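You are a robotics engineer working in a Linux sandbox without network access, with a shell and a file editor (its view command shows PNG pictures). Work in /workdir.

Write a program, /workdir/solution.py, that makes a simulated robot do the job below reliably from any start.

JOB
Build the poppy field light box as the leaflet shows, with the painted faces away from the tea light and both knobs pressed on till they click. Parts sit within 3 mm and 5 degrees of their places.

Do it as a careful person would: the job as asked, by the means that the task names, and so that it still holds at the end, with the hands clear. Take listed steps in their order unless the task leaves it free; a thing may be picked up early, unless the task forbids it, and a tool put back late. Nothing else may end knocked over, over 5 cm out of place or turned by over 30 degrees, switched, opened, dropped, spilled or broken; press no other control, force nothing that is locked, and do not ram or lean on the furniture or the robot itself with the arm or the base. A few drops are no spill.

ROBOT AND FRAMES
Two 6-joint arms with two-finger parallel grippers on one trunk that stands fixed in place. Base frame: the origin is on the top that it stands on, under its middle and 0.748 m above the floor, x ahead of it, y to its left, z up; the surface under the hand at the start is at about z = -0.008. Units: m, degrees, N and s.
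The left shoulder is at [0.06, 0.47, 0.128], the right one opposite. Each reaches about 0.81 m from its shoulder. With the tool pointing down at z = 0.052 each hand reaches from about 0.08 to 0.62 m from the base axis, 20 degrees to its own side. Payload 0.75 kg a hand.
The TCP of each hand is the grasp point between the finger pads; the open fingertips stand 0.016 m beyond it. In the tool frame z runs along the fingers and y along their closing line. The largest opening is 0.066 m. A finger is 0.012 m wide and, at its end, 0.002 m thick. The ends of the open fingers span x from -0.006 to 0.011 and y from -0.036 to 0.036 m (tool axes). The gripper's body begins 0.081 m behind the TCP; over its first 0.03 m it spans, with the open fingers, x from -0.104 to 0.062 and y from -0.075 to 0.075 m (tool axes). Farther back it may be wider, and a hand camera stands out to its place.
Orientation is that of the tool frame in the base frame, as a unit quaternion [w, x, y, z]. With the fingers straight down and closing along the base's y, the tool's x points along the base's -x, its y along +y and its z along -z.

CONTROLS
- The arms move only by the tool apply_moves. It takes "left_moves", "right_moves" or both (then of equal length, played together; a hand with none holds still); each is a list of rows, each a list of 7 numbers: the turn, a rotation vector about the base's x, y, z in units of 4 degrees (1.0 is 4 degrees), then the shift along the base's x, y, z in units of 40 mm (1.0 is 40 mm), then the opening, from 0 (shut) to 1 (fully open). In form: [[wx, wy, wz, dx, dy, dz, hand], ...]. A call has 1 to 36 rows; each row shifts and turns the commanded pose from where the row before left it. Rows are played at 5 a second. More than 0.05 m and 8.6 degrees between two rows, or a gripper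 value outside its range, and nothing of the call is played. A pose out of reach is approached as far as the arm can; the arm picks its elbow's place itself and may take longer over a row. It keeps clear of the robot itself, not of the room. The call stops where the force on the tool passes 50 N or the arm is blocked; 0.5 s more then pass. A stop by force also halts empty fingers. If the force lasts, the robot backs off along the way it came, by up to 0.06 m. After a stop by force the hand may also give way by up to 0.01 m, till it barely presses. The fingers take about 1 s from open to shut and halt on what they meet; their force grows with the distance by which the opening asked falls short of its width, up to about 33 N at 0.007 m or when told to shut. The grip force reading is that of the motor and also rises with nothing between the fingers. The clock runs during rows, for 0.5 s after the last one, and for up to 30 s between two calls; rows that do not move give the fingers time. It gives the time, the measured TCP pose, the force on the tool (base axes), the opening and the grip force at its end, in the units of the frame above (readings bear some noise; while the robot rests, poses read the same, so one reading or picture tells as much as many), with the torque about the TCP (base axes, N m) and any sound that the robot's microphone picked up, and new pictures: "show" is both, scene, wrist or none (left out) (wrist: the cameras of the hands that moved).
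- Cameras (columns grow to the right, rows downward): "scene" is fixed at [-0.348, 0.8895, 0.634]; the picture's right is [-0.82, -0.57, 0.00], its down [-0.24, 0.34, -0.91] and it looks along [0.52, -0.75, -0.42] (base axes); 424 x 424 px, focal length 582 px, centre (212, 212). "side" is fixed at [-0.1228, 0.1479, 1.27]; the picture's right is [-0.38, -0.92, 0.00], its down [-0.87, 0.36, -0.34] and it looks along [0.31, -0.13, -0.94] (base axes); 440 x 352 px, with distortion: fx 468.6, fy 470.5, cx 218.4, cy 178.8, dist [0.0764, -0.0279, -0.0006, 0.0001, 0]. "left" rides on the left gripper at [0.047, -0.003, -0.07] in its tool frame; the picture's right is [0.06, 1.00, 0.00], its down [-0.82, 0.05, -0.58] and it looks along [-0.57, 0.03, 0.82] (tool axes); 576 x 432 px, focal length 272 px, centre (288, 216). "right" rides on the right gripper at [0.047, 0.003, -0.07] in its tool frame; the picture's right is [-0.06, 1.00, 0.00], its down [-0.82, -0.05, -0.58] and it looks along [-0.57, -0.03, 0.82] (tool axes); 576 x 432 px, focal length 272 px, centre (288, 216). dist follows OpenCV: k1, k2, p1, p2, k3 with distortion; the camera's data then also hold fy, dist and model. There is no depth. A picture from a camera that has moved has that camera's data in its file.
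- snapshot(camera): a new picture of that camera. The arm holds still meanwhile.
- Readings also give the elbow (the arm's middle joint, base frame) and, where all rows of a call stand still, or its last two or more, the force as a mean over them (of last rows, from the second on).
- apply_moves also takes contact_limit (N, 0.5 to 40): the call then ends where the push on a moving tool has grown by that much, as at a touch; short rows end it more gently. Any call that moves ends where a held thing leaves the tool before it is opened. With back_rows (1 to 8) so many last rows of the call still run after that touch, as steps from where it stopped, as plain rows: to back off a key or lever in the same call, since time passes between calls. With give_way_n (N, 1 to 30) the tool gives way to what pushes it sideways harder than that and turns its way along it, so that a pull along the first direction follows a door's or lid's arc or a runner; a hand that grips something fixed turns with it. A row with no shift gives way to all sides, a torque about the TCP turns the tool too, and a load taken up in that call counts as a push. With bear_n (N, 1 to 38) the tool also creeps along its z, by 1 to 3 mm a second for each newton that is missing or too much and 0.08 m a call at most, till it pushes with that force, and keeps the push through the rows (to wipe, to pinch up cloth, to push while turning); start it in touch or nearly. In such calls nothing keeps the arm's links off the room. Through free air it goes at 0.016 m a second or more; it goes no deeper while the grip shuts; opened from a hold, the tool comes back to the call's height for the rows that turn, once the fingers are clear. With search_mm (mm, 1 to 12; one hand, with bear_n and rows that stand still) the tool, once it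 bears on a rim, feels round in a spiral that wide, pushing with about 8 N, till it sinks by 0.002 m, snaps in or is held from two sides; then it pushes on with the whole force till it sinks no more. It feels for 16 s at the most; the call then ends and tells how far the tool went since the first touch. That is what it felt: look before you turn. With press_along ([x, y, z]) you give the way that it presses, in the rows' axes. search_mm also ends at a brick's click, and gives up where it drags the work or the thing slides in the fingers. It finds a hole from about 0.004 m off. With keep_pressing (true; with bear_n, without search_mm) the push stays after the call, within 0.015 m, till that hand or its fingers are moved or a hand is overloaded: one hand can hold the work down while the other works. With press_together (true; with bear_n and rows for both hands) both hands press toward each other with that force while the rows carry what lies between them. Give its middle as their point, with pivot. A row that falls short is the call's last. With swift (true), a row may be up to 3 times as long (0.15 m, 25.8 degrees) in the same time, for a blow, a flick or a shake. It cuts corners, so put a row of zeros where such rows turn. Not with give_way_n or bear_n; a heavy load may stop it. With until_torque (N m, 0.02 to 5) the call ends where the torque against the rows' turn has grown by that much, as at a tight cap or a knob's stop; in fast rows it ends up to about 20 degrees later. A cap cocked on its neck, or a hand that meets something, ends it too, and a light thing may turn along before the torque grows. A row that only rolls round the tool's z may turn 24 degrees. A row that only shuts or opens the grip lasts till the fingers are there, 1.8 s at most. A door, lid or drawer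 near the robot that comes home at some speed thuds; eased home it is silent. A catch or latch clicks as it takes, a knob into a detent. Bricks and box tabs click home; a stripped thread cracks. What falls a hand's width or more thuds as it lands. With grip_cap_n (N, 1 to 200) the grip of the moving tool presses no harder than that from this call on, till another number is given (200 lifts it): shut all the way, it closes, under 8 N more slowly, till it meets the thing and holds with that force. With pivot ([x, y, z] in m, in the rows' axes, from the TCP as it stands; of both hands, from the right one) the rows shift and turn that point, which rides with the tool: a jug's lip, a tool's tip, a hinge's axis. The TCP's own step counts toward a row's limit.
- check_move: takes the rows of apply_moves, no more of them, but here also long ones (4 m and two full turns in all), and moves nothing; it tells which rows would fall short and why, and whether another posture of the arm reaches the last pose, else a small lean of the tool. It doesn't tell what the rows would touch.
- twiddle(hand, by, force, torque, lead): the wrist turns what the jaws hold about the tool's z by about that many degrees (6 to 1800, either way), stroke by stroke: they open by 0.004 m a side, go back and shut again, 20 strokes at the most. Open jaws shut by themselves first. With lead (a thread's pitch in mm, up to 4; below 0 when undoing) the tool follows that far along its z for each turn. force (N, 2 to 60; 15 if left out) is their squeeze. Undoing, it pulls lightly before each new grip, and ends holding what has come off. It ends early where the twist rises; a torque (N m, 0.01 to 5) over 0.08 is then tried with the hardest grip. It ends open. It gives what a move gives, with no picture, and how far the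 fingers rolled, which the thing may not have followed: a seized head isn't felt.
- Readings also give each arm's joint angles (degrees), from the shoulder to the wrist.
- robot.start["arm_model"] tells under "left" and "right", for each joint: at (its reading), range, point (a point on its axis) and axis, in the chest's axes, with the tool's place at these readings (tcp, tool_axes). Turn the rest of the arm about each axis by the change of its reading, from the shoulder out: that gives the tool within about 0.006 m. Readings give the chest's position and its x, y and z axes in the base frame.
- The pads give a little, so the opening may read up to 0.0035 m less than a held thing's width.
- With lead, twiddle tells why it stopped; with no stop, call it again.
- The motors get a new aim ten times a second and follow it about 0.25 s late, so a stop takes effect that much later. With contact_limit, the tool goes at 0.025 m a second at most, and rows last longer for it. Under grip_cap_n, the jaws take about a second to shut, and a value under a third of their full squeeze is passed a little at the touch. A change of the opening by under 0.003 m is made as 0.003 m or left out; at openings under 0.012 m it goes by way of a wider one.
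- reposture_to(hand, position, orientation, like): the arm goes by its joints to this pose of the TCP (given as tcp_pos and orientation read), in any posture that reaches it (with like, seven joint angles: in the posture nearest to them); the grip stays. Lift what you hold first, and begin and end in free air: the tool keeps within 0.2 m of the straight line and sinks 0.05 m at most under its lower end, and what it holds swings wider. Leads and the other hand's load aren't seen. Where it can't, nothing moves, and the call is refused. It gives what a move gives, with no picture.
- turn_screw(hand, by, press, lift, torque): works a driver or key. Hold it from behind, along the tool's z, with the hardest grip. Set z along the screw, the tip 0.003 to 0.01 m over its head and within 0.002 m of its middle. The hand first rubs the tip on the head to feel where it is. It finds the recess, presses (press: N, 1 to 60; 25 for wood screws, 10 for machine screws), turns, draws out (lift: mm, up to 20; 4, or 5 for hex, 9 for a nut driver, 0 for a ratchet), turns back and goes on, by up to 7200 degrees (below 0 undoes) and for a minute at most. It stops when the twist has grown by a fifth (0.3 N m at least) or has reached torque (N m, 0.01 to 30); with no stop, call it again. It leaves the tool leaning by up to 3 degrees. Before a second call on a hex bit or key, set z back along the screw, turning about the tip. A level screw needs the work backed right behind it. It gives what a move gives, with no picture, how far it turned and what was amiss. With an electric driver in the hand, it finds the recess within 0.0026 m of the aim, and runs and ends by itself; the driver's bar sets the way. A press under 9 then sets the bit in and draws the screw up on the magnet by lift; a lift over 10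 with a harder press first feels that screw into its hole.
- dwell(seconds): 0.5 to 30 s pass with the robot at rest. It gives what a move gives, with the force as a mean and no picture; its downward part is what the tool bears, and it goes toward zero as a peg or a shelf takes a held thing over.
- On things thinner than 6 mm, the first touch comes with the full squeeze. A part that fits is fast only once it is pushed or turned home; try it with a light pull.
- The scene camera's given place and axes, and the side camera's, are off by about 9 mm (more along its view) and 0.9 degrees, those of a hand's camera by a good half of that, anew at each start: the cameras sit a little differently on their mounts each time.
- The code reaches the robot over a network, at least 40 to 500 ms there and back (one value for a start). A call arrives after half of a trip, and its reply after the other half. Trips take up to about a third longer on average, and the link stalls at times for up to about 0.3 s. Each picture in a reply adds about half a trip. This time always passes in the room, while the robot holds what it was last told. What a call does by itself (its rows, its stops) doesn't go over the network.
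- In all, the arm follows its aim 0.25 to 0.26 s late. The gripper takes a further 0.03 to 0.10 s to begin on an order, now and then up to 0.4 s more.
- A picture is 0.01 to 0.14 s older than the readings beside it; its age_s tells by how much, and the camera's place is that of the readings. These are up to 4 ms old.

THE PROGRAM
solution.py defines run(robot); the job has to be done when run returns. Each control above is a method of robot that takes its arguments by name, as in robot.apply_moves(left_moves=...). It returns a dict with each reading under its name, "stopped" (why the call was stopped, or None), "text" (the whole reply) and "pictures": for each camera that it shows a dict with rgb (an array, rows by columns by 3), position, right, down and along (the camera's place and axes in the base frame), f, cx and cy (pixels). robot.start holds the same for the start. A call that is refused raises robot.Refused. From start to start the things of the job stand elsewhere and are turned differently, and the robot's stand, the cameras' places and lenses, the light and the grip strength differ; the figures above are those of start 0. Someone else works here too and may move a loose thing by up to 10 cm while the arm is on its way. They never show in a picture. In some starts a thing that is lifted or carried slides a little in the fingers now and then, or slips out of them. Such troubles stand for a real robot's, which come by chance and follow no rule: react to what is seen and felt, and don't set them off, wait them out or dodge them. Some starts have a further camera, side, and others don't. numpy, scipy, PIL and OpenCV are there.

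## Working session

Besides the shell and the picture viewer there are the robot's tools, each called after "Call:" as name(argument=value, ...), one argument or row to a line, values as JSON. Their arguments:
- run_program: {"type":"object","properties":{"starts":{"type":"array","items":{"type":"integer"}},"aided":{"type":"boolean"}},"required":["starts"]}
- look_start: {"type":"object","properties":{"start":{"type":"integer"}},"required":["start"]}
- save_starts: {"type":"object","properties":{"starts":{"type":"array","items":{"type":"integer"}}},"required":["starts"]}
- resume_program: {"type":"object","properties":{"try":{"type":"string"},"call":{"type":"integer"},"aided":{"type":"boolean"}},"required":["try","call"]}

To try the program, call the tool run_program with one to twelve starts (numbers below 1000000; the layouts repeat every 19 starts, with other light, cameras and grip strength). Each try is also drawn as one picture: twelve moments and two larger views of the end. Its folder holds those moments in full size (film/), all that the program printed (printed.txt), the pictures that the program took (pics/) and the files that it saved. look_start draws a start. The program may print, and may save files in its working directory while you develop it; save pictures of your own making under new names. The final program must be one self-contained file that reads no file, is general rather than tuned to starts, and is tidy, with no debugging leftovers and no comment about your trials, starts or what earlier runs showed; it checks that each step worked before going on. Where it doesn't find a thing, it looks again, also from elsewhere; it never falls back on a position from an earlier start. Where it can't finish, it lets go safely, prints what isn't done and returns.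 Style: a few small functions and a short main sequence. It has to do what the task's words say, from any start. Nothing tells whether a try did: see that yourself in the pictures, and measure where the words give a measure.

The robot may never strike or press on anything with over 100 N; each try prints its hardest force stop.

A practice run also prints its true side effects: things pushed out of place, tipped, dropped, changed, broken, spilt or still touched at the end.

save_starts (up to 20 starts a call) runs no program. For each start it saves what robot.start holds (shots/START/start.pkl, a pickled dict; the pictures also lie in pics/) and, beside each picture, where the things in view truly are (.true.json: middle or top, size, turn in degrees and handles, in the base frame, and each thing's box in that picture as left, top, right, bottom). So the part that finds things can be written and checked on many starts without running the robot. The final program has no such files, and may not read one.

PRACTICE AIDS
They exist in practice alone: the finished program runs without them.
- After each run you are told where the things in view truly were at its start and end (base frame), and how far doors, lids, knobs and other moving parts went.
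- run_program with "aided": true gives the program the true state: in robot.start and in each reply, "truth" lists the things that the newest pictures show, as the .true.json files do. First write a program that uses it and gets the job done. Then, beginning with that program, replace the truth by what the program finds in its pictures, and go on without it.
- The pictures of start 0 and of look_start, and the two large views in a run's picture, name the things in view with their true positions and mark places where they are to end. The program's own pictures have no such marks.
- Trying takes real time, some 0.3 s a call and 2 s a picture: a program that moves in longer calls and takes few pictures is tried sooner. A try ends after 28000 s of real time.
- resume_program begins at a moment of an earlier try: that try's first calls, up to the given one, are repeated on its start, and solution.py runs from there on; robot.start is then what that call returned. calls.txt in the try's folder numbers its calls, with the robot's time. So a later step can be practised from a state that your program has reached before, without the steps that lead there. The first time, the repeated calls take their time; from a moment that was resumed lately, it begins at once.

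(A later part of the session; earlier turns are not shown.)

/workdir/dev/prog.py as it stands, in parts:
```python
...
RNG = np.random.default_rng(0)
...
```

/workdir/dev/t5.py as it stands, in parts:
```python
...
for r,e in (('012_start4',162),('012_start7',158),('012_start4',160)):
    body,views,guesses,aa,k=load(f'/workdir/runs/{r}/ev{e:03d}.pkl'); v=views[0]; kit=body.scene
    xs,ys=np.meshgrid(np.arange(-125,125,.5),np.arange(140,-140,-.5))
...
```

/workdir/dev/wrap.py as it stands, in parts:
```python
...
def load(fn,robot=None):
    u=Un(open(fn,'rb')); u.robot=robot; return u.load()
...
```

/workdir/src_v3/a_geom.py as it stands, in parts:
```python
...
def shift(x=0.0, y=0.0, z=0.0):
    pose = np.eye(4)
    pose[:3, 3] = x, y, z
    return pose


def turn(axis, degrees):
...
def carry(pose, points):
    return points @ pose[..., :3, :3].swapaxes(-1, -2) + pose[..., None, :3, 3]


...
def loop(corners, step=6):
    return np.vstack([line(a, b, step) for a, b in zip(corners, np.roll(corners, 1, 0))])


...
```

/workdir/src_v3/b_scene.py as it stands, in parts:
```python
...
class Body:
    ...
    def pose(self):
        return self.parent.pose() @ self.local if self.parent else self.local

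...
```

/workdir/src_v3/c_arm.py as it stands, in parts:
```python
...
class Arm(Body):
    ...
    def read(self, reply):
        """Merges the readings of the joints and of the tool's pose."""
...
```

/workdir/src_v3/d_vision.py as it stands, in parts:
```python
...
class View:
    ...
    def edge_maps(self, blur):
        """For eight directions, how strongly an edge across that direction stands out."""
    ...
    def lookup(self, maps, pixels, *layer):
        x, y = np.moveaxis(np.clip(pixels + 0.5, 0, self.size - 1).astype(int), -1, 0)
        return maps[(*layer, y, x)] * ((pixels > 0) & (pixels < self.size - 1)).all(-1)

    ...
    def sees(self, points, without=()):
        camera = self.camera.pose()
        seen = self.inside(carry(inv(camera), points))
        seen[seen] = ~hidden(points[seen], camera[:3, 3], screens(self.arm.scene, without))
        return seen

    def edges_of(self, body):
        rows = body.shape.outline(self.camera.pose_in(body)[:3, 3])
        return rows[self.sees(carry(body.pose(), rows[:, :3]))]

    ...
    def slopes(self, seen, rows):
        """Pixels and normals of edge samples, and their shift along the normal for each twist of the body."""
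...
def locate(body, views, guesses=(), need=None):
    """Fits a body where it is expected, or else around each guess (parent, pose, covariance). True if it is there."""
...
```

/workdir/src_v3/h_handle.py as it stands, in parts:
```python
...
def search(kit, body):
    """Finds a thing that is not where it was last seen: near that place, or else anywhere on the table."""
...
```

```bash
cd /workdir && cat dev/wrap.py dev/sol_wrap.py dev/sub.py dev/build.sh dev/brief.sh dev/cfg.json; cat dev/ev.py
```

```text
"""dev wrapper: logs calls and the state at each picture"""
import sys,time,pickle,traceback,importlib,os
sys.path.insert(0,'/workdir/dev')
import numpy as np, prog, dbg
from prog import *
T0=time.time(); C0=time.process_time()
class Log:
    def __init__(s,robot): s._r=robot; s.start=robot.start; s.Refused=robot.Refused; s.n=0; s.clock=0; s.pics=0
    def __getattr__(s,name):
        if name.startswith('_'): raise AttributeError(name)
        f=getattr(s._r,name)
        def g(**kw):
            o=f(**kw); s.n+=1; s.clock=o.get('clock',s.clock); s.pics+=name=='snapshot'
            extra=[l for l in o['text'].split('\n') if l and not l.startswith(('left','right','clock','chest','hardest','stops so','head pan'))] if name!='snapshot' else []
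            if extra: out('   !',s.n,extra)
            if name=='snapshot': watch_truth(o)
            if s.n>1300: raise RuntimeError('too long')
            CALLS.append((s.n,name,kw,{k:v for k,v in o.items() if k!='pictures'})); return o
        return g
CALLS=[]; R=None; F=None; EV=[0]
def out(*a,show=False):
    print(*a,file=F,flush=True)
    if show: print(*a)
class Pk(pickle.Pickler):
    def persistent_id(s,o):
        if isinstance(o,Log): return 'robot'
        if isinstance(o,Shape): return next(k for k,v in vars(prog).items() if v is o)
class Un(pickle.Unpickler):
    robot=None
    def persistent_load(s,k): return s.robot if k=='robot' else getattr(prog,k)
def dump(fn,o):
    with open(fn,'wb') as f: Pk(f).dump(o)
def load(fn,robot=None):
    u=Un(open(fn,'rb')); u.robot=robot; return u.load()
prog.View.__getstate__=lambda s:{**s.__dict__,'cache':{},'rgb':s.rgb.astype(np.uint8)}
prog.View.__setstate__=lambda s,d:s.__dict__.update(d,rgb=np.float32(d['rgb']))
def hook(name,after=None,before=None):
    f=getattr(prog,name)
    def g(*a,**k):
        x=before(*a,**k) if before else None
        r=f(*a,**k)
        if after: after(r,x,*a,**k)
        return r
    setattr(prog,name,g)
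def b_locate(body,views,guesses=(),*a,**k):
    EV[0]+=1; dump(f'ev{EV[0]:03d}.pkl',(body,views,guesses,a,k)); return time.process_time()
def a_locate(r,t,body,views,guesses=None,*a,**k):
    out(f'  ev{EV[0]:03d} c{R.n}','+'.join(v.arm.side[0] for v in views),'G%d'%len(guesses) if guesses else '','ok ' if r else 'BAD',dbg.say(body,body.parent),'on',body.parent and body.parent.name,'n',[len(v.edges_of(body)) for v in views],f'S{getattr(body,"surprise",0):.0f} {time.process_time()-t:.1f}s')
def setup(robot):
    global R,F
    R=Log(robot); F=open('dev.txt','w')
    hook('locate',a_locate,b_locate)
    hook('settle',lambda r,n,*a,**k: out(f'  settle {r:.2f} in {R.n-n}'),lambda *a,**k:R.n)
    hook('travel',lambda r,x,arm,goal,*a,**k: out(f'  travel c{R.n}',arm.side,arm.q.round(0),'err',(arm.q-goal).round(1)))
    ini=Trouble.__init__
    Trouble.__init__=lambda s,m:(out('  TROUBLE',R.n,m),ini(s,m))[0]
    return R
def finish():
    pickle.dump(CALLS,open('calls.pkl','wb')); out(f'calls {R.n} pics {R.pics} sim {R.clock:.0f} real {time.time()-T0:.0f} cpu {time.process_time()-C0:.0f}',show=True)
SEEN={}
def watch_truth(o):
    ts=o.get('truth') or []
    for t in ts:
        c=np.array(t['centre'])*1000; old=SEEN.setdefault(t['name'],[]); two=any(k in t['name'] for k in('knob','side wall'))
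        if any(norm(c-p)<1.6 for p in old): continue
        held=KIT and KIT[0].part and KIT[0].worker.load and KEY.get(KIT[0].part.name,'#') in t['name']
        if held: continue
        if len(old)>two: out(f'  MOVED c{R.n}',t['name'][:14],(c-min(old,key=lambda p:norm(c-p))).round(0),'at',c.round(0),'yaw',t.get('yaw'),'tilt',t.get('tilt'))
        if two: old.append(c)
        else: old[:]=[c]
KIT=[]
KEY={'base':'grooved','tea light':'tea light','roof':'roof','side wall':'side wall','knob':'knob','blue panel':'blue sky','purple panel':'purple hill','yellow panel':'wheat','red panel':'poppy p','green panel':'grass'}
def verdict(kit):
    ts=R.snapshot(camera='scene').get('truth') or []
    try: ts=ts+(R.snapshot(camera='side').get('truth') or [])
    except Exception: pass
    b=[t for t in ts if 'grooved' in t['name']]
    if not b: return
    B=shift(*np.array(b[0]['centre'])*1000-(0,0,63))@turn(Z,b[0]['yaw']); s=''
    for part,seat in steps(kit):
        want=carry(seat,part.shape.middle[None])[0]+(0,0,9*(part is kit.roof))
        c=[(carry(inv(B),np.array([t['centre']])*1000)[0]-want,t) for t in ts if KEY.get(part.name,'#') in t['name']]
        if not c: s+=part.name[:2]+'? '; continue
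        d,t=min(c,key=lambda c:norm(c[0])); s+=f"{part.name[:2]}{norm(d):.1f}"+(f"/{t['tilt']:.0f}" if t['tilt']>0.9 else '')+' '; out('  VERDICT',part.name,d.round(1),t['yaw']-b[0]['yaw'],t['tilt'])
    out('RESULT',s,'clicks',len(kit.clicked),show=True)
def main(robot):
    import json
    cfg=json.load(open('/workdir/dev/cfg.json'))
    R=setup(robot)
    def lo(r,x,arm,part,place,tol=None):
        d=inv(place)@part.pose(); out(f' lower c{R.n} z{(inv(arm.scene.base.pose())@place)[2,3]:.1f} err',d[:3,3].round(1),np.degrees(twist_of(d)[:3]).round(1))
    hook('lower',lambda r,n,*a:(lo(r,n,*a),out(f' NUDGE {R.n-n} {r}') if R.n-n>1 else 0),lambda *a:R.n); hook('align',lo)
    hook('touch',lambda r,x,kit,part,pose: out(' TOUCH',part.name))
    hook('offset',lambda r,x,part,place: out(f' OFFSET c{R.n} {part.name} aside {r[0]:.1f} above {r[1]:.1f}'))
    hook('press',lambda r,x,kit,arm,part: out(f' PRESS {R.n-x-1} {part in kit.clicked}'),lambda *a:R.n)
    hook('enter',lambda r,x,*a: r or out(' RETRY'))
    def pl(r,x,kit,part,seat):
        arm,par,p=r; out(f'PLAN c{R.n}',part.name,arm.side,'tilt %.0f/%.0f'%tuple(np.degrees(np.arccos(-.99999*(q@kit.grasp)[2,2])) for q in (part.pose(),par.pose()@p)),par.name,p[:3,3].round())
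    hook('plan',pl)
    def me(r,x,kit,arm,part,*a,**k):
        out(f' measure c{R.n} in base',part.pose_in(kit.base)[:3,3].round(1),'in tool',part.local[:3,3].round(1))
        ts=CALLS[-1][3].get('truth') or []; g=lambda b:[min(c,key=lambda c:norm(c-b.middle()))-b.middle() for c in [[np.array(t['centre'])*1000 for t in ts if KEY[b.name] in t['name']]] if c]
        if g(part) and g(kit.base): out(' BIAS',part.name.split()[-1],int(bool(k)),*((g(part)[0]-g(kit.base)[0])@kit.base.pose()[:3,:3]).round(1))
    hook('measure',me)
    sq=Arm.squeeze
    def squeeze(s,grip,**k):
        sq(s,grip,**k); out(f' squeeze c{R.n} {grip:.0f} -> {s.opening:.1f} F',CALLS[-1][3][s.side+'_finger_force'])
    Arm.squeeze=squeeze
    kit=None
    try:
        if cfg.get('state'):
            kit,done,start=load(cfg['state'],R); R.start=start; R.n=int(cfg['state'].split('state')[-1][:-4]); KIT.append(kit)
        else:
            kit=Kit(R); done=0; KIT.append(kit)
            prog.survey(kit)
            for b in kit.things(): out(dbg.say(b))
            for a in kit.arms: out(a.local,a.drift)
            kit.todo=list(steps(kit))
        for i in range(done,cfg.get('upto',99)):
            dump(f'state{R.n}.pkl',(kit,i,R.start))
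            if i>=len(kit.todo): break
            out(f'STEP {i} c{R.n}',kit.todo[i][0].name)
            if i==8: prog.straighten(kit); out('LEANS',[round((inv(p.places[True][1])@p.local@(0,0,100,1))[1]) for p in kit.panels])
            prog.install(kit,*kit.todo[i])
        out('END')
    except Exception: out(traceback.format_exc()); print(traceback.format_exc()[-200:])
    try:
        if 'upto' not in cfg: prog.withdraw(kit)
        verdict(kit)
    except Exception: out(traceback.format_exc()); print(traceback.format_exc()[-200:])
    finish()
import os, sys
os.environ['OMP_NUM_THREADS']=os.environ['OPENBLAS_NUM_THREADS']='1'
sys.path.insert(0,'/workdir/dev')
import wrap
def run(robot): wrap.main(robot)
def sub(fn, a, b, n=1):
    fn='/workdir/'+fn; s=open(fn).read(); assert s.count(a)>=1, (fn,a); open(fn,'w').write(s.replace(a,b) if n==0 else s.replace(a,b,n))
def swap(fn, start, end, new):
    fn='/workdir/'+fn; s=open(fn).read(); a=s.index(start); b=s.index(end,a+1) if end else len(s); open(fn,'w').write(s[:a]+new+s[b:])
#!/bin/bash
cd /workdir/src && cat [a-z]_*.py > /workdir/dev/prog.py
python /workdir/dev/brief.py "$@"
{}
"""ev.py run:ev ... : refit and show"""
from wrap import *
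from dbg import *
import glob
ims=[]; half=90; refit=True; sc=2; gamma=.7; allb=False
for a in sys.argv[1:]:
    if a[0]=='-':
        if a=='-n': refit=False
        elif a=='-a': allb=True
        elif a[1]=='s': sc=float(a[2:])
        else: half=int(a[1:])
        continue
    r,es=a.split(':')
    for e in es.split(','):
        body,views,guesses,aa,k=load(glob.glob(f'/workdir/runs/*{r}/ev{int(e):03d}.pkl')[0])
        if refit:
            locate(body,views,guesses,0.05)
        print(r,e,say(body,body.parent))
        for v in views: ims.append(overlay(v,None if allb else [body],sc,(body,half) if half else None,gamma))
montage(ims,'m.png',min(len(ims),max(1,int(1500//ims[0].shape[1]))))
```

```bash
cd /workdir && cat dev/sim.py dev/brief.py dev/mstat.py; ls runs; du -sh runs; df -h . | tail -1
```

```text
"""kinematic dry run of the planner on the true layouts"""
from dbg import *
import os,json,sys,time,glob
def make(n):
    class R:
        start=pickle.load(open(f'/workdir/shots/{n}/start.pkl','rb'))
        def snapshot(s,camera): return s.start
    kit=Kit(R()); T={}
    for f in glob.glob(f'/workdir/shots/{n}/pics/*.true.json'):
        for t in json.load(open(f))['things']: T[t['name'],tuple(t['centre'])]=t
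    T=list(T.values()); z0=[t for t in T if t['name']=='grooved base'][0]['foot_top_z'][0]*1000; kit.table.local=shift(z=z0)
    def get(name): return [t for t in T if name in t['name']]
    def P(t,z): return shift(t['centre'][0]*1000,t['centre'][1]*1000,z)@turn(Z,t['yaw'])
    def put(b,p,par=None): b.hang(par or kit.table,p,spread(.1,.3)); b.known=True
    put(kit.base,P(get('grooved')[0],0)); put(kit.tray,P(get('case parts')[0],0)); put(kit.rack,P(get('cut-out')[0],0)); kit.rack.shape=RACK
    put(kit.leaflet,P(get('leaflet')[0],0)@shift(y=-96.5)); put(kit.light,P(get('tea light')[0],6)); put(kit.roof,P(get('roof')[0],6))
    for b,c in zip(kit.panels,PAINTS): put(b,inv(kit.rack.local)@P(get(c+' ')[-1] if c!='yellow' else get('wheat')[0],6),kit.rack); b.name=c
    for b,t in zip(kit.walls,get('side wall')): put(b,P(t,6)@turn(Z,90))
    for b,t in zip(kit.knobs,get('knob')): put(b,P(t,6) if t['tilt']<40 else P(t,6)@shift(-12,0,8)@turn(Y,83.2))
    for a in kit.arms: a.q=a.solve(shift(280,300*a.sign,270)@turn(Z,-35*a.sign)@DOWN); kit.covariance[a.slot]*=.01; kit.covariance[a.camera.slot]*=.01
    return kit
def follow(s,path,grip=None,free=True):
    assert np.isfinite(path).all(); s.q=path[-1]
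    if grip is not None: s.grip=s.opening=grip
def squeeze(s,grip,**k): s.grip=grip; s.opening=grip if grip else HANDLING[CUR[0].shape].width
Arm.send=lambda s,aims,grip,**k:s.scene.listen({'text':'heard: click'})
Arm.anchor=lambda s,q:follow(s,[q])
Arm.follow=follow; Arm.squeeze=squeeze; CUR=[0]
def loc(body,views,*a,**k):
    N.append(sum(len(v.edges_of(body)) for v in views)); body.match=1; return True
prog.locate=loc; N=[]
P0=prog.plan
def plan_(kit,part,seat):
    t=time.time(); r=P0(kit,part,seat); arm,par,pl=r; g=kit.grasp; a=(part.pose()@g)[2,2]; b=(par.pose()@pl@g)[2,2]
    print(f"{part.name[:2]}:{arm.side[0]}{np.degrees(np.arccos(-a*.99999)):.0f}/{np.degrees(np.arccos(-b*.99999)):.0f}"+('' if par is kit.base else '>'+str(pl[:2,3].round().astype(int))),end=' ',flush=True); return r
prog.plan=plan_
ini=Trouble.__init__; Trouble.__init__=lambda s,m:(print('[',m,']',end=' '),ini(s,m))[0]
if __name__=='__main__':
  for n in map(int,sys.argv[1:]):
    kit=make(n); t=time.time(); print(n,end=': ')
    try:
        for i,(part,seat) in enumerate(list(steps(kit))):
            CUR[0]=part
            if i<int(os.environ.get('FROM',0)): part.hang(kit.base,seat,spread(.1,.1)); part.places[True]=kit.base,seat
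            else:
                if i==8: straighten(kit); [print(touch(kit,p,p.local@shift(0,12,12.5)).side[0],end='') or get_clear(kit,kit.worker) for p in kit.panels[::4]]
                install(kit,part,seat)
                if i>8: touch(kit,part,shift(z=15)@part.local)
    except Trouble as e: print('FAILED',end='')
    print(f'{time.time()-t:.0f}s')
import sys,re,glob
for d in sorted(glob.glob('/workdir/runs/'+sys.argv[1]+'*')):
    o=''; cur=''
    for l in open(d+'/dev.txt'):
        l=l.strip()
        if 'head pan' in l and l.count("'")==2: continue
        if l.startswith('STEP'): p=l.split(); o+=f'| {p[1]}{p[3][:2]}@{p[2][1:]} '; cur=p[3]
        elif l.startswith('PLAN'): m=re.match(r'PLAN c\d+ .* (l|r)(?:eft|ight) tilt (\S+) (\w+).*',l); o+=m[1]+m[2].split('/')[1]+('' if m[3]=='base' else '>'+m[3])+' '
        elif l.startswith('OFFSET'):
            m=re.match(r'.*aside (\S+) above (\S+)',l)
            if max(map(float,m.groups()))>2.3: o+=f'{m[1]}/{m[2]} '
        elif 'BAD' in l: o+=re.sub(r'ev(\d+) .*BAD (\w+).*match (\S+) .*n \[(.*)\].*',r'<\1 \2 \3 n\4> ',l)
        elif l.startswith('NUDGE'): o+='n'+l[6]+('' if 'True' in l else '!')+' '
        elif l.startswith(('TOUCH','LEANS')): o+=l.replace(', ',',')+' '
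        elif l.startswith('RETRY'): o+='R '
        elif l.startswith('PRESS'): o+='P'+l[6:9]+' '
        elif l.startswith('MOVED'):
            m=re.match(r'MOVED c(\d+) (.*?) \[(.*?)\] at.*tilt (\d+)',l.replace('None','0')); v=[float(x) for x in m[3].split()]; n=sum(x*x for x in v)**.5; t=int(m[4])
            pan=any(k in m[2] for k in('blue','purple','yellow w','red','green'))
            if pan and t>1: o+=f'{{LEAN {m[2][:2]}{t}}} '
            elif n>5 and not pan and not(cur and cur in m[2].replace(' kn',' knob')) or t>10 and 'kn' not in m[2]: o+=f'{{c{m[1]} {m[2][:8]} {n:.0f}mm'+(f' t{t}' if t>5 else '')+'} '
        elif l.startswith('TROUBLE'): o+='{'+l[8:60]+'} '
        elif l.startswith('!') and 'heard: snap' not in l: o+='{'+l[:120]+'} '
        elif re.match('RESULT|END|.*Error',l): o+=l[:110]+' '
    print('==',d.split('start')[1],o[:int(sys.argv[2]) if len(sys.argv)>2 else 1500])
import sys,re,glob,numpy as np
for d in sorted(glob.glob('/workdir/runs/'+sys.argv[1]+'*')):
    M={}; on=False
    for l in open(d+'/dev.txt'):
        on|=l.startswith('STEP')
        m=re.match(r'\s+ev(\d+) c\d+ \S+\s+(?:ok|BAD)\s+(.*?) \[.*match (\S+) on (\w+).* S(\d+)',l)
        if m and on: M.setdefault((m[2].split()[-1][:5])+('H' if m[4] in('left','right') else ''),[]).append(float(m[3]))
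    print(d.split('start')[1],' '.join(f'{k}:{min(v):.2f}/{np.median(v):.2f}'.replace('0.','.') for k,v in sorted(M.items())))
002_start1
003_start0
004_start0
005_start0
006_start2
006_start5
006_start7
007_start0
007_start5
007_start7
008_start0
008_start4
008_start5
008_start7
009_start2
009_start7
010_start7
011_start7
012_start0
012_start4
012_start5
012_start7
013_start0
014_start0
015_start0
016_start0
017_start0
018_start0
018_start1
018_start2
018_start3
018_start4
018_start5
019_start10
019_start11
019_start12
019_start13
019_start14
019_start15
019_start3
019_start6
019_start8
019_start9
6.3G	runs
/dev/vda        252G  7.9G   74G  10% /
```

```bash
cd /workdir && for s in 3 6 8 9 10 11 12 13 14 15; do echo -n "$s: "; grep leaflet runs/019_start$s/dev.txt | grep ev | sed -E 's/.*(ev[0-9]+) c[0-9]+ \S+ (G[0-9]+)? *(ok|BAD).*match (\S+) .* n \[(.*)\] S([0-9]+).*/\1\2 \3 \4 n\5 S\6;/' | tr '\n' ' '; echo; done
```

```text
3: ev047G2 BAD 0.58 n35 S4; ev050G2 BAD 0.55 n34 S2; ev053G2 ok 0.62 n144 S4; 
6: ev029G2 ok 0.71 n140 S1; 
8: ev031G2 BAD 0.62 n7 S3; ev036G2 ok 0.81 n127 S6; ev038 ok 0.81 n101 S8; 
9: ev044G2 ok 0.67 n144 S1; ev046 BAD 0.47 n61 S15; 
10: ev030G2 ok 0.67 n144 S8; ev032 BAD 0.53 n99 S4; 
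11: ev029G2 ok 0.69 n130 S5; ev031 ok 0.68 n66 S12; 
12: ev030G2 BAD 0.61 n35 S3; ev033G2 ok 0.64 n126 S4; ev035 ok 0.73 n55 S4; 
13: ev029G2 ok 0.62 n137 S2; ev031 BAD 0.51 n93 S9; 
14: ev032G2 BAD 0.59 n25 S6; ev037G2 BAD 0.60 n27 S3; ev043G2 BAD 0.61 n64 S2; ev050G2 BAD 0.54 n20 S5; ev055G6 BAD 0.62 n76 S1; ev060G6 BAD 0.59 n25 S3; ev064G6 BAD 0.60 n19 S4; ev070G6 BAD 0.61 n49 S1; ev102G2 BAD 0.56 n27 S5; ev107G2 ok 0.65 n144 S2; ev109 BAD 0.38 n100 S6; 
15: ev031G2 ok 0.68 n130 S8; ev033 ok 0.66 n62 S13; 
```

```bash
cd /workdir/dev && export OMP_NUM_THREADS=1 && python ev.py -0 -s0.85 019_start14:32,37,43,109 019_start3:47,50
```

```text
019_start14 32 leaflet [456.1  36.2  -0. ] yaw -89.1 tilt 0.0 match 0.60
019_start14 37 leaflet [471.2  45.7   0. ] yaw -89.3 tilt 0.0 match 0.60
019_start14 43 leaflet [469.3  45.7  -0. ] yaw -89.1 tilt 0.0 match 0.62
019_start14 109 leaflet [471.2  48.7  -0. ] yaw -89.1 tilt 0.0 match 0.40
019_start3 47 leaflet [443.  -46.9   0. ] yaw -88.7 tilt 0.0 match 0.58
019_start3 50 leaflet [443.3 -50.    0. ] yaw -88.8 tilt 0.0 match 0.54
```

View /workdir/dev/m.png

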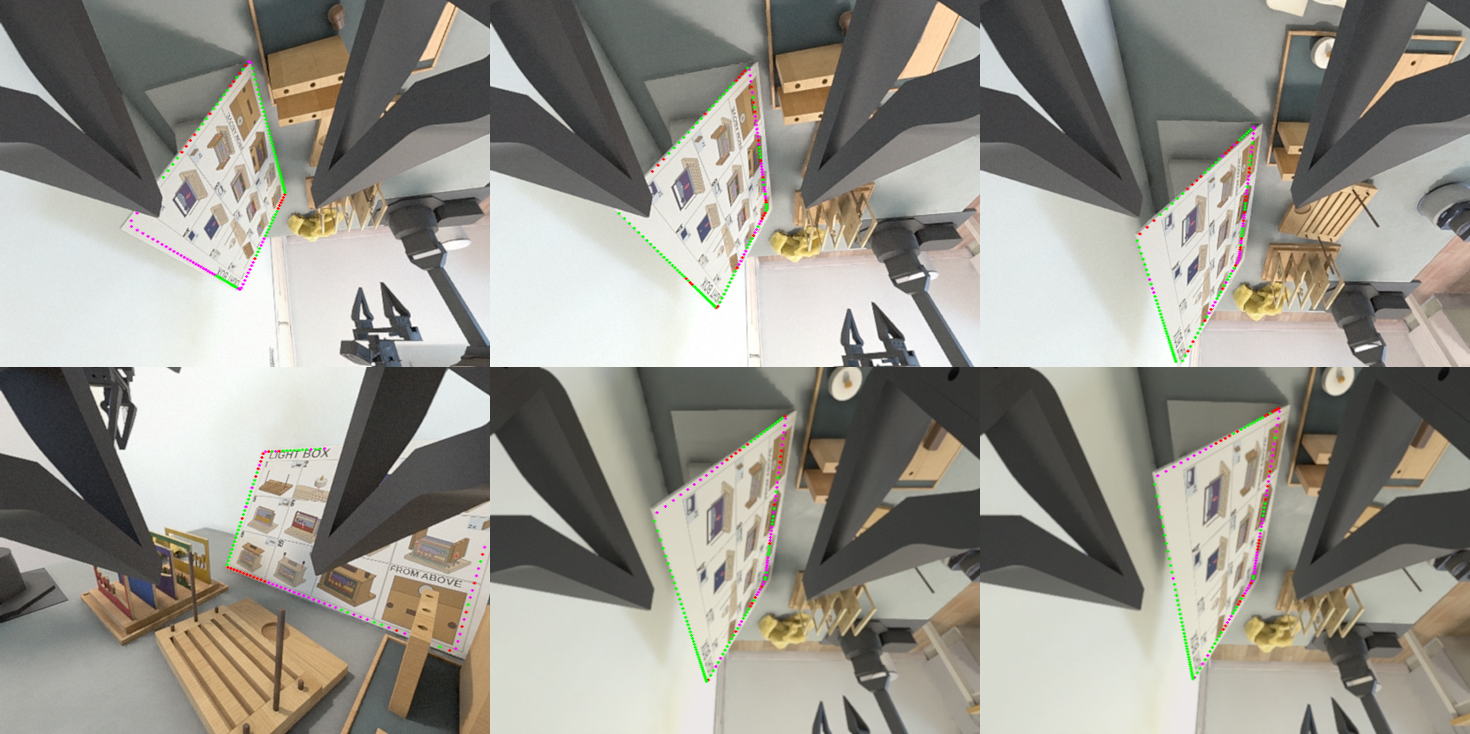

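```bash
cd /workdir/dev && export OMP_NUM_THREADS=1 && python - <<'E'
import json,glob
for n in (3,14,13,0):
    for f in glob.glob(f'/workdir/shots/{n}/pics/*scene.true.json'):
        for t in json.load(open(f))['things']:
            if 'leaflet' in t['name']: print(n,t)
E
cat > t9.py <<'E'
from wrap import *
from dbg import *
import glob
from scipy.optimize import minimize
evs=[('019_start14',107),('019_start3',53),('019_start6',29),('019_start8',36),('019_start8',38),('019_start9',44),('019_start10',30),('019_start11',31),('019_start12',35),('019_start15',33)]
D=[]
for r,e in evs:
    body,views,guesses,aa,k=load(f'/workdir/runs/{r}/ev{e:03d}.pkl')
    locate(body,views,guesses,0.05); D.append((body,views[0]))
def edges(w,h,lean,z0):
    return loop(carry(shift(z=z0)@turn(X,-lean),np.array([(-w,0,0),(w,0,0),(w,0,h),(-w,0,h)])),10)
for body,v in D:
    p=np.array([210,297,28,0,0,0,0.])
    def score(p,blur):
        e=edges(p[0],p[1],p[2],0); pose=body.pose()@shift(p[4],p[5])@turn(Z,p[6]/5)
        ok=v.sees(carry(pose,e[:,:3]),[body]); e=e[ok]
        px,n,_=v.slopes(inv(v.camera.pose())@pose,e)
        layer=np.round(np.arctan2(n[:,1],n[:,0])*8/np.pi).astype(int)%8
        return v.lookup(v.edge_maps(blur),px,layer).mean()
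    for blur,s,N in (3,5,500),(2,2,300),(1,1,300):
        b=score(p,blur)
        for i in range(N):
            q=p+RNG.standard_normal(7)*s*np.array([1,1,.2,0,1,1,1])*(RNG.random(7)<.6); c=score(q,blur)
            if c>b: p,b=q,c
    print(p.round(1),round(b,2),len(v.edges_of(body)))
E
python t9.py
```

```text
3 {'name': 'light box leaflet', 'centre': [0.52, -0.053, 0.131], 'size': [0.42, 0.193, 0.265], 'yaw': -89.0, 'tilt': 0, 'foot_top_z': [-0.002, 0.263], 'box': [152, 74, 281, 177]}
14 {'name': 'light box leaflet', 'centre': [0.546, 0.036, 0.131], 'size': [0.42, 0.193, 0.265], 'yaw': -89.0, 'tilt': 0, 'foot_top_z': [-0.002, 0.263], 'box': [0, 109, 136, 358]}
13 {'name': 'light box leaflet', 'centre': [0.511, 0.022, 0.127], 'size': [0.42, 0.193, 0.265], 'yaw': -91.0, 'tilt': 0, 'foot_top_z': [-0.005, 0.26], 'box': [0, 128, 188, 310]}
0 {'name': 'light box leaflet', 'centre': [0.532, 0.031, 0.124], 'size': [0.42, 0.193, 0.265], 'yaw': -89.0, 'tilt': 0, 'foot_top_z': [-0.008, 0.257], 'box': [0, 115, 186, 302]}
[215.5 306.1  30.4   0.    7.  -17.7  -1.2] 0.62 144
[214.6 305.7  30.7   0.    2.9 -16.3   0.7] 0.68 144
[210.7 305.4  29.9   0.   13.2 -14.2   0.4] 0.64 140
[209.8 304.5  28.5   0.   10.5 -15.    3. ] 0.59 127
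[194.6 301.7  29.7   0.    1.8  -8.5   6. ] 0.41 101
[214.4 304.   30.    0.   -0.1 -13.3  -0. ] 0.7 144
[214.9 303.5  30.7   0.   -1.1 -14.7  -1. ] 0.64 144
[195.7 324.5  29.4   0.   -8.   -9.8  -0.5] 0.64 66
[203.9 309.3  32.7   0.   -5.9 -10.3   2.5] 0.65 55
[204.9 322.9  30.3   0.  -10.6  -9.1 -17.8] 0.49 62
```

```bash
cd /workdir && python - <<'E'
import re,glob,numpy as np
S={}
for d in sorted(glob.glob('runs/019*')):
    cur=''; buf=[]
    for l in open(d+'/dev.txt'):
        l=l.strip()
        if l.startswith('STEP'): cur=l.split()[-1]
        m=re.match(r'lower c(\d+) z(\S+) err \[(.*?)\] \[(.*?)\]',l)
        if m: buf.append((float(m[2]),np.array(m[3].split(),float)))
        if l.startswith('RETRY') or (l.startswith('squeeze') and ' 0 ->' not in l):
            for z,e in buf: S.setdefault((cur,round(z),l[0]),[]).append(e)
            buf=[]
for k,v in sorted(S.items()):
    v=np.array(v)
    if len(v)>2: print(k,len(v),'rms',np.sqrt((v**2).mean(0)).round(1),'max',abs(v).max(0).round(1),'lat',np.sort(np.hypot(v[:,0],v[:,1]))[::-1][:5].round(1))
E
grep -h -B1 -A1 "PRESS" runs/019_start1[0-2]/dev.txt | grep -v lower | cut -c1-100 | head -50; cat dev/jd.py
```

```text
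('knob', 118, 's') 20 rms [0.2 0.4 0.6] max [0.3 0.9 1. ] lat [0.9 0.7 0.7 0.6 0.5]
('knob', 122, 'R') 26 rms [0.5 0.4 4.7] max [1.9 0.9 5.3] lat [1.9 1.  0.9 0.9 0.9]
('knob', 122, 's') 20 rms [0.3 0.5 1. ] max [1.1 1.  2.7] lat [1.1 1.  0.9 0.8 0.8]
('knob', 130, 'R') 26 rms [0.4 0.3 0.6] max [0.7 0.5 1.5] lat [0.7 0.6 0.6 0.6 0.6]
('knob', 130, 's') 20 rms [0.3 0.4 0.7] max [0.6 0.7 1.6] lat [0.9 0.7 0.7 0.7 0.6]
('knob', 132, 'R') 26 rms [0.7 0.7 1.1] max [2.6 1.9 2.9] lat [2.6 1.9 1.5 1.2 1.2]
('knob', 132, 's') 20 rms [0.8 1.2 1. ] max [1.9 2.1 2.1] lat [2.2 2.1 2.1 2.  1.9]
('light', 9, 's') 10 rms [0.6 0.4 0.7] max [1.1 0.9 1.4] lat [1.2 1.1 1.  0.8 0.7]
('light', 11, 's') 10 rms [0.6 0.4 1. ] max [1.1 0.7 1.7] lat [1.1 1.  0.9 0.8 0.6]
('light', 19, 's') 10 rms [0.3 0.2 1.1] max [0.6 0.3 1.6] lat [0.6 0.5 0.4 0.4 0.4]
('light', 21, 's') 10 rms [0.8 0.8 0.5] max [1.3 1.7 0.7] lat [2.1 1.4 1.2 1.1 1.1]
('panel', 8, 'R') 3 rms [4.9 0.3 4.4] max [8.1 0.5 5.6] lat [8.1 1.8 1.7]
('panel', 8, 's') 50 rms [0.6 0.5 0.8] max [1.4 1.2 1.8] lat [1.4 1.3 1.3 1.3 1.2]
('panel', 14, 'R') 7 rms [2.2 1.2 3.8] max [4.4 2.  5.3] lat [4.6 2.6 2.6 1.8 1.7]
('panel', 14, 's') 50 rms [0.8 0.5 0.8] max [2.  1.4 2.4] lat [2.  1.9 1.6 1.4 1.3]
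('panel', 20, 'R') 14 rms [1.6 3.  1.1] max [3.3 6.2 2.5] lat [6.4 6.2 5.6 4.7 3.1]
('panel', 20, 's') 100 rms [0.8 0.6 0.9] max [1.8 2.2 3.4] lat [2.2 1.9 1.9 1.8 1.7]
('panel', 28, 'R') 7 rms [0.3 0.9 0.9] max [0.5 1.4 1.4] lat [1.4 1.3 1.1 0.6 0.4]
('panel', 28, 's') 50 rms [0.4 0.4 0.7] max [1.3 0.9 2.9] lat [1.5 1.  1.  0.9 0.9]
('panel', 30, 'R') 7 rms [1.5 0.8 0.8] max [2.7 1.2 1.4] lat [2.8 2.7 1.3 1.  0.9]
('panel', 30, 's') 50 rms [0.9 0.9 1.5] max [2.  2.2 5.5] lat [2.2 2.1 2.1 2.1 2.1]
('roof', 109, 's') 10 rms [0.5 0.5 0.8] max [1.  0.8 1.6] lat [1.  0.9 0.9 0.8 0.7]
('roof', 118, 's') 10 rms [0.3 0.6 1.8] max [0.5 1.1 4. ] lat [1.1 1.  0.8 0.7 0.6]
('roof', 122, 's') 10 rms [0.4 0.7 1.2] max [0.8 1.1 3.1] lat [1.2 1.1 1.1 0.9 0.7]
('roof', 130, 's') 10 rms [0.5 0.3 1. ] max [1.3 0.5 2.5] lat [1.3 0.6 0.5 0.4 0.4]
('roof', 132, 's') 10 rms [0.9 1.1 1.4] max [1.7 2.6 2.7] lat [2.7 2.3 1.4 1.4 1.3]
('wall', 0, 's') 7 rms [0.4 0.8 0.3] max [0.7 1.3 0.6] lat [1.3 1.2 0.9 0.9 0.4]
('wall', 14, 's') 7 rms [0.9 1.  1.8] max [1.6 1.4 2.7] lat [1.6 1.6 1.4 1.3 1.3]
('wall', 16, 's') 7 rms [0.8 1.  0.6] max [1.3 1.7 1.1] lat [1.8 1.5 1.3 1.3 1.1]
('wall', 26, 's') 20 rms [0.6 0.5 0.9] max [1.1 1.2 2.3] lat [1.2 1.2 1.1 1.  1. ]
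('wall', 34, 's') 20 rms [0.5 0.4 0.6] max [1.  0.8 1.6] lat [1.1 1.1 0.8 0.8 0.8]
('wall', 50, 's') 20 rms [0.4 0.4 1. ] max [0.9 1.  2. ] lat [1.  1.  0.8 0.8 0.8]
('wall', 70, 's') 20 rms [0.4 0.5 1.1] max [0.8 0.9 2.5] lat [1.1 0.9 0.9 0.8 0.8]
('wall', 95, 's') 20 rms [0.4 0.3 1. ] max [0.9 0.8 2.3] lat [0.9 0.9 0.9 0.8 0.6]
('wall', 117, 's') 20 rms [0.5 0.5 0.9] max [0.9 1.  1.7] lat [1.1 1.  0.9 0.9 0.8]
('wall', 122, 's') 20 rms [0.4 0.4 0.8] max [0.8 0.8 1.7] lat [1.1 0.8 0.7 0.7 0.7]
('wall', 130, 's') 20 rms [0.3 0.3 0.8] max [0.6 0.7 2.3] lat [0.8 0.6 0.5 0.5 0.5]
('wall', 132, 's') 20 rms [0.6 0.8 1.1] max [1.9 2.1 2.3] lat [2.2 2.1 1.4 1.3 1.1]
   ! 377 ['heard: snap']
 PRESS 1 True
 squeeze c379 27 -> 27.1 F 0.1
--
   ! 426 ['heard: snap']
 PRESS 1 True
 squeeze c428 27 -> 27.1 F 0.1
--
 OFFSET c358 knob aside 0.4 above 0.3
 PRESS 5 False
 squeeze c365 27 -> 27.4 F 0.1
--
   ! 379 ['heard: snap']
 PRESS 2 True
  ev218 c382 l+r  ok  base [295.3  37.2  -0. ] yaw -98.7 tilt 0.0 match 0.93 on table n [45, 32] S1 
--
 OFFSET c405 knob aside 0.4 above -0.4
 PRESS 5 False
 squeeze c412 27 -> 26.8 F 0.0
--
   ! 426 ['heard: snap']
 PRESS 3 True
  ev235 c429 l+r  ok  base [295.4  36.3  -0. ] yaw -99.0 tilt 0.0 match 0.88 on table n [90, 49] S2 
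--
 OFFSET c378 knob aside 0.5 above -0.4
 PRESS 5 False
 squeeze c385 27 -> 27.4 F 0.0
--
   ! 398 ['heard: snap']
 PRESS 2 True
  travel c402 left [ 63.  -4. 102.  -1.  76.  15.] err [-0.1 -0.1  0.2  0.1 -0.1 -0.3]
--
   ! 422 ['heard: snap']
 PRESS 1 True
 squeeze c424 27 -> 26.8 F 0.0
from dbg import *
import glob,sys
def data(run):
    calls=pickle.load(open(f'/workdir/runs/{run}/calls.pkl','rb'))
    class R: start=pickle.load(open('/workdir/shots/0/start.pkl','rb'))
    kit=Kit(R()); D={'left':[],'right':[]}; P={}
    for n,name,kw,o in calls:
        for a in kit.arms:
            if name=='reposture_to' and kw['hand']==a.side:
                P[a]=shift(*np.array(kw['position'])*1000); P[a][:3,:3]=Rotation.from_quat(np.roll(kw['orientation'],-1)).as_matrix(); a.read(o)
            rows=kw.get(a.side+'_moves')
            if rows:
                aims=[a.solve(P[a])]; q0=a.q
                for r in np.array(rows):
                    p=P[a].copy(); p[:3,:3]=Rotation.from_rotvec(r[:3]*4,degrees=True).as_matrix()@p[:3,:3]; p[:3,3]+=r[3:6]*40; P[a]=p; aims.append(a.solve(p))
                a.read(o); D[a.side].append(dict(n=n,aims=np.array(aims),q0=q0,q=a.q,soft=a.softness(a.q),F=o[a.side+'_force'],T=o[a.side+'_ft_torque']))
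    return D
if __name__=='__main__':
  for run in sys.argv[1:]:
    for side,d in data(run).items():
        s=''
        for j in range(6):
            e=[];w=[]
            for c in d:
                a=c['aims'][:,j]; k=np.where(abs(a-a[-1])>0.9)[0]
                if len(k) and len(a)>8: w.append(np.sign(a[-1]-a[k[-1]])); e.append(a[-1]-c['q'][j]-c['soft'][0][j]-w[-1]*c['soft'][1][j])
            e,w=np.array(e),np.array(w); de,dw=np.diff(e),np.diff(w); p=(de@dw)/(dw@dw); s+=f' {p:+.2f}({np.std(de-p*dw)/1.41:.2f},{np.std(e-p*w):.2f})'
        print(run[-6:],side[0],len(e),s.replace('0.','.'))
```

```bash
cd /workdir && python - <<'E'
import re,glob,numpy as np,pickle
for d in sorted(glob.glob('runs/019*')):
    calls={c[0]:c for c in pickle.load(open(d+'/calls.pkl','rb'))}
    L=open(d+'/dev.txt').read().split('\n'); o=''
    for i,l in enumerate(L):
        m=re.match(r' PRESS (\d+) (\w+)',l)
        if m:
            k=int(m[1]); 
            prev=[int(x[1]) for x in (re.search(r' c(\d+)',p) for p in L[max(0,i-6):i]) if x][-1]
            held='OFFSET' in ' '.join(L[i-2:i])
            if not held: o+=f' tip{k}{m[2][0]};'; continue
            side='left' if 'left_moves' in calls[prev+1][2] else 'right'
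            z=[calls[n][3][side+'_tcp_pos'][2]*1000 for n in range(prev-1,prev+k+2) if side+'_tcp_pos' in calls[n][3]]
            o+=f" {m[2][0]}{(np.array(z[-k-1:])-z[0]).round(1)} w{[round(calls[n][3][side+'_gripper_width']*1000) for n in range(prev+1,prev+k+1)]};"
    print(d[-2:],o)
E
```

```text
10  T[-1.3 -1.3] w[18]; T[-1.4 -1.4] w[18];
11  F[-1.3 -9.5 -9.6 -9.7 -9.7 -9.2] w[18, 16, 16, 16, 16]; tip2T; F[ -0.9  -4.3 -11.2 -11.5 -11.6 -11. ] w[18, 18, 16, 16, 16]; tip3T;
12  F[-8.5 -8.5 -8.6 -8.7 -8.7 -8.3] w[16, 16, 16, 16, 16]; tip2T; T[-2.5 -2.5] w[18];
13  T[-1.3 -1.6 -4.3 -3.8] w[18, 18, 18]; T[-2.6 -3.9 -3.5] w[18, 18];
14  F[-0.4 -7.  -6.9 -6.9 -6.8 -7.1] w[18, 17, 17, 17, 17]; tip4T; F[-0.8 -5.5 -5.5 -5.4 -5.4 -5.5] w[18, 15, 15, 15, 15]; tip3T;
15  T[-1.2 -1.2] w[18]; F[-0.9 -1.1 -1.1 -1.2 -1.2 -1. ] w[18, 18, 18, 18, 18]; tip1T;
t3  T[-1.4 -1.6] w[18]; T[-2.7 -2.9] w[18];
t6  T[-1.2 -1.2] w[18]; T[-1.4 -1.5] w[18];
t8  T[-0.2 -0.3 -1.4 -1.1] w[18, 18, 18]; T[-2.1 -2.3 -3.2 -3.1] w[18, 18, 18];
t9  T[-1.9 -2. ] w[18]; T[-2.6 -2.7] w[18];
```

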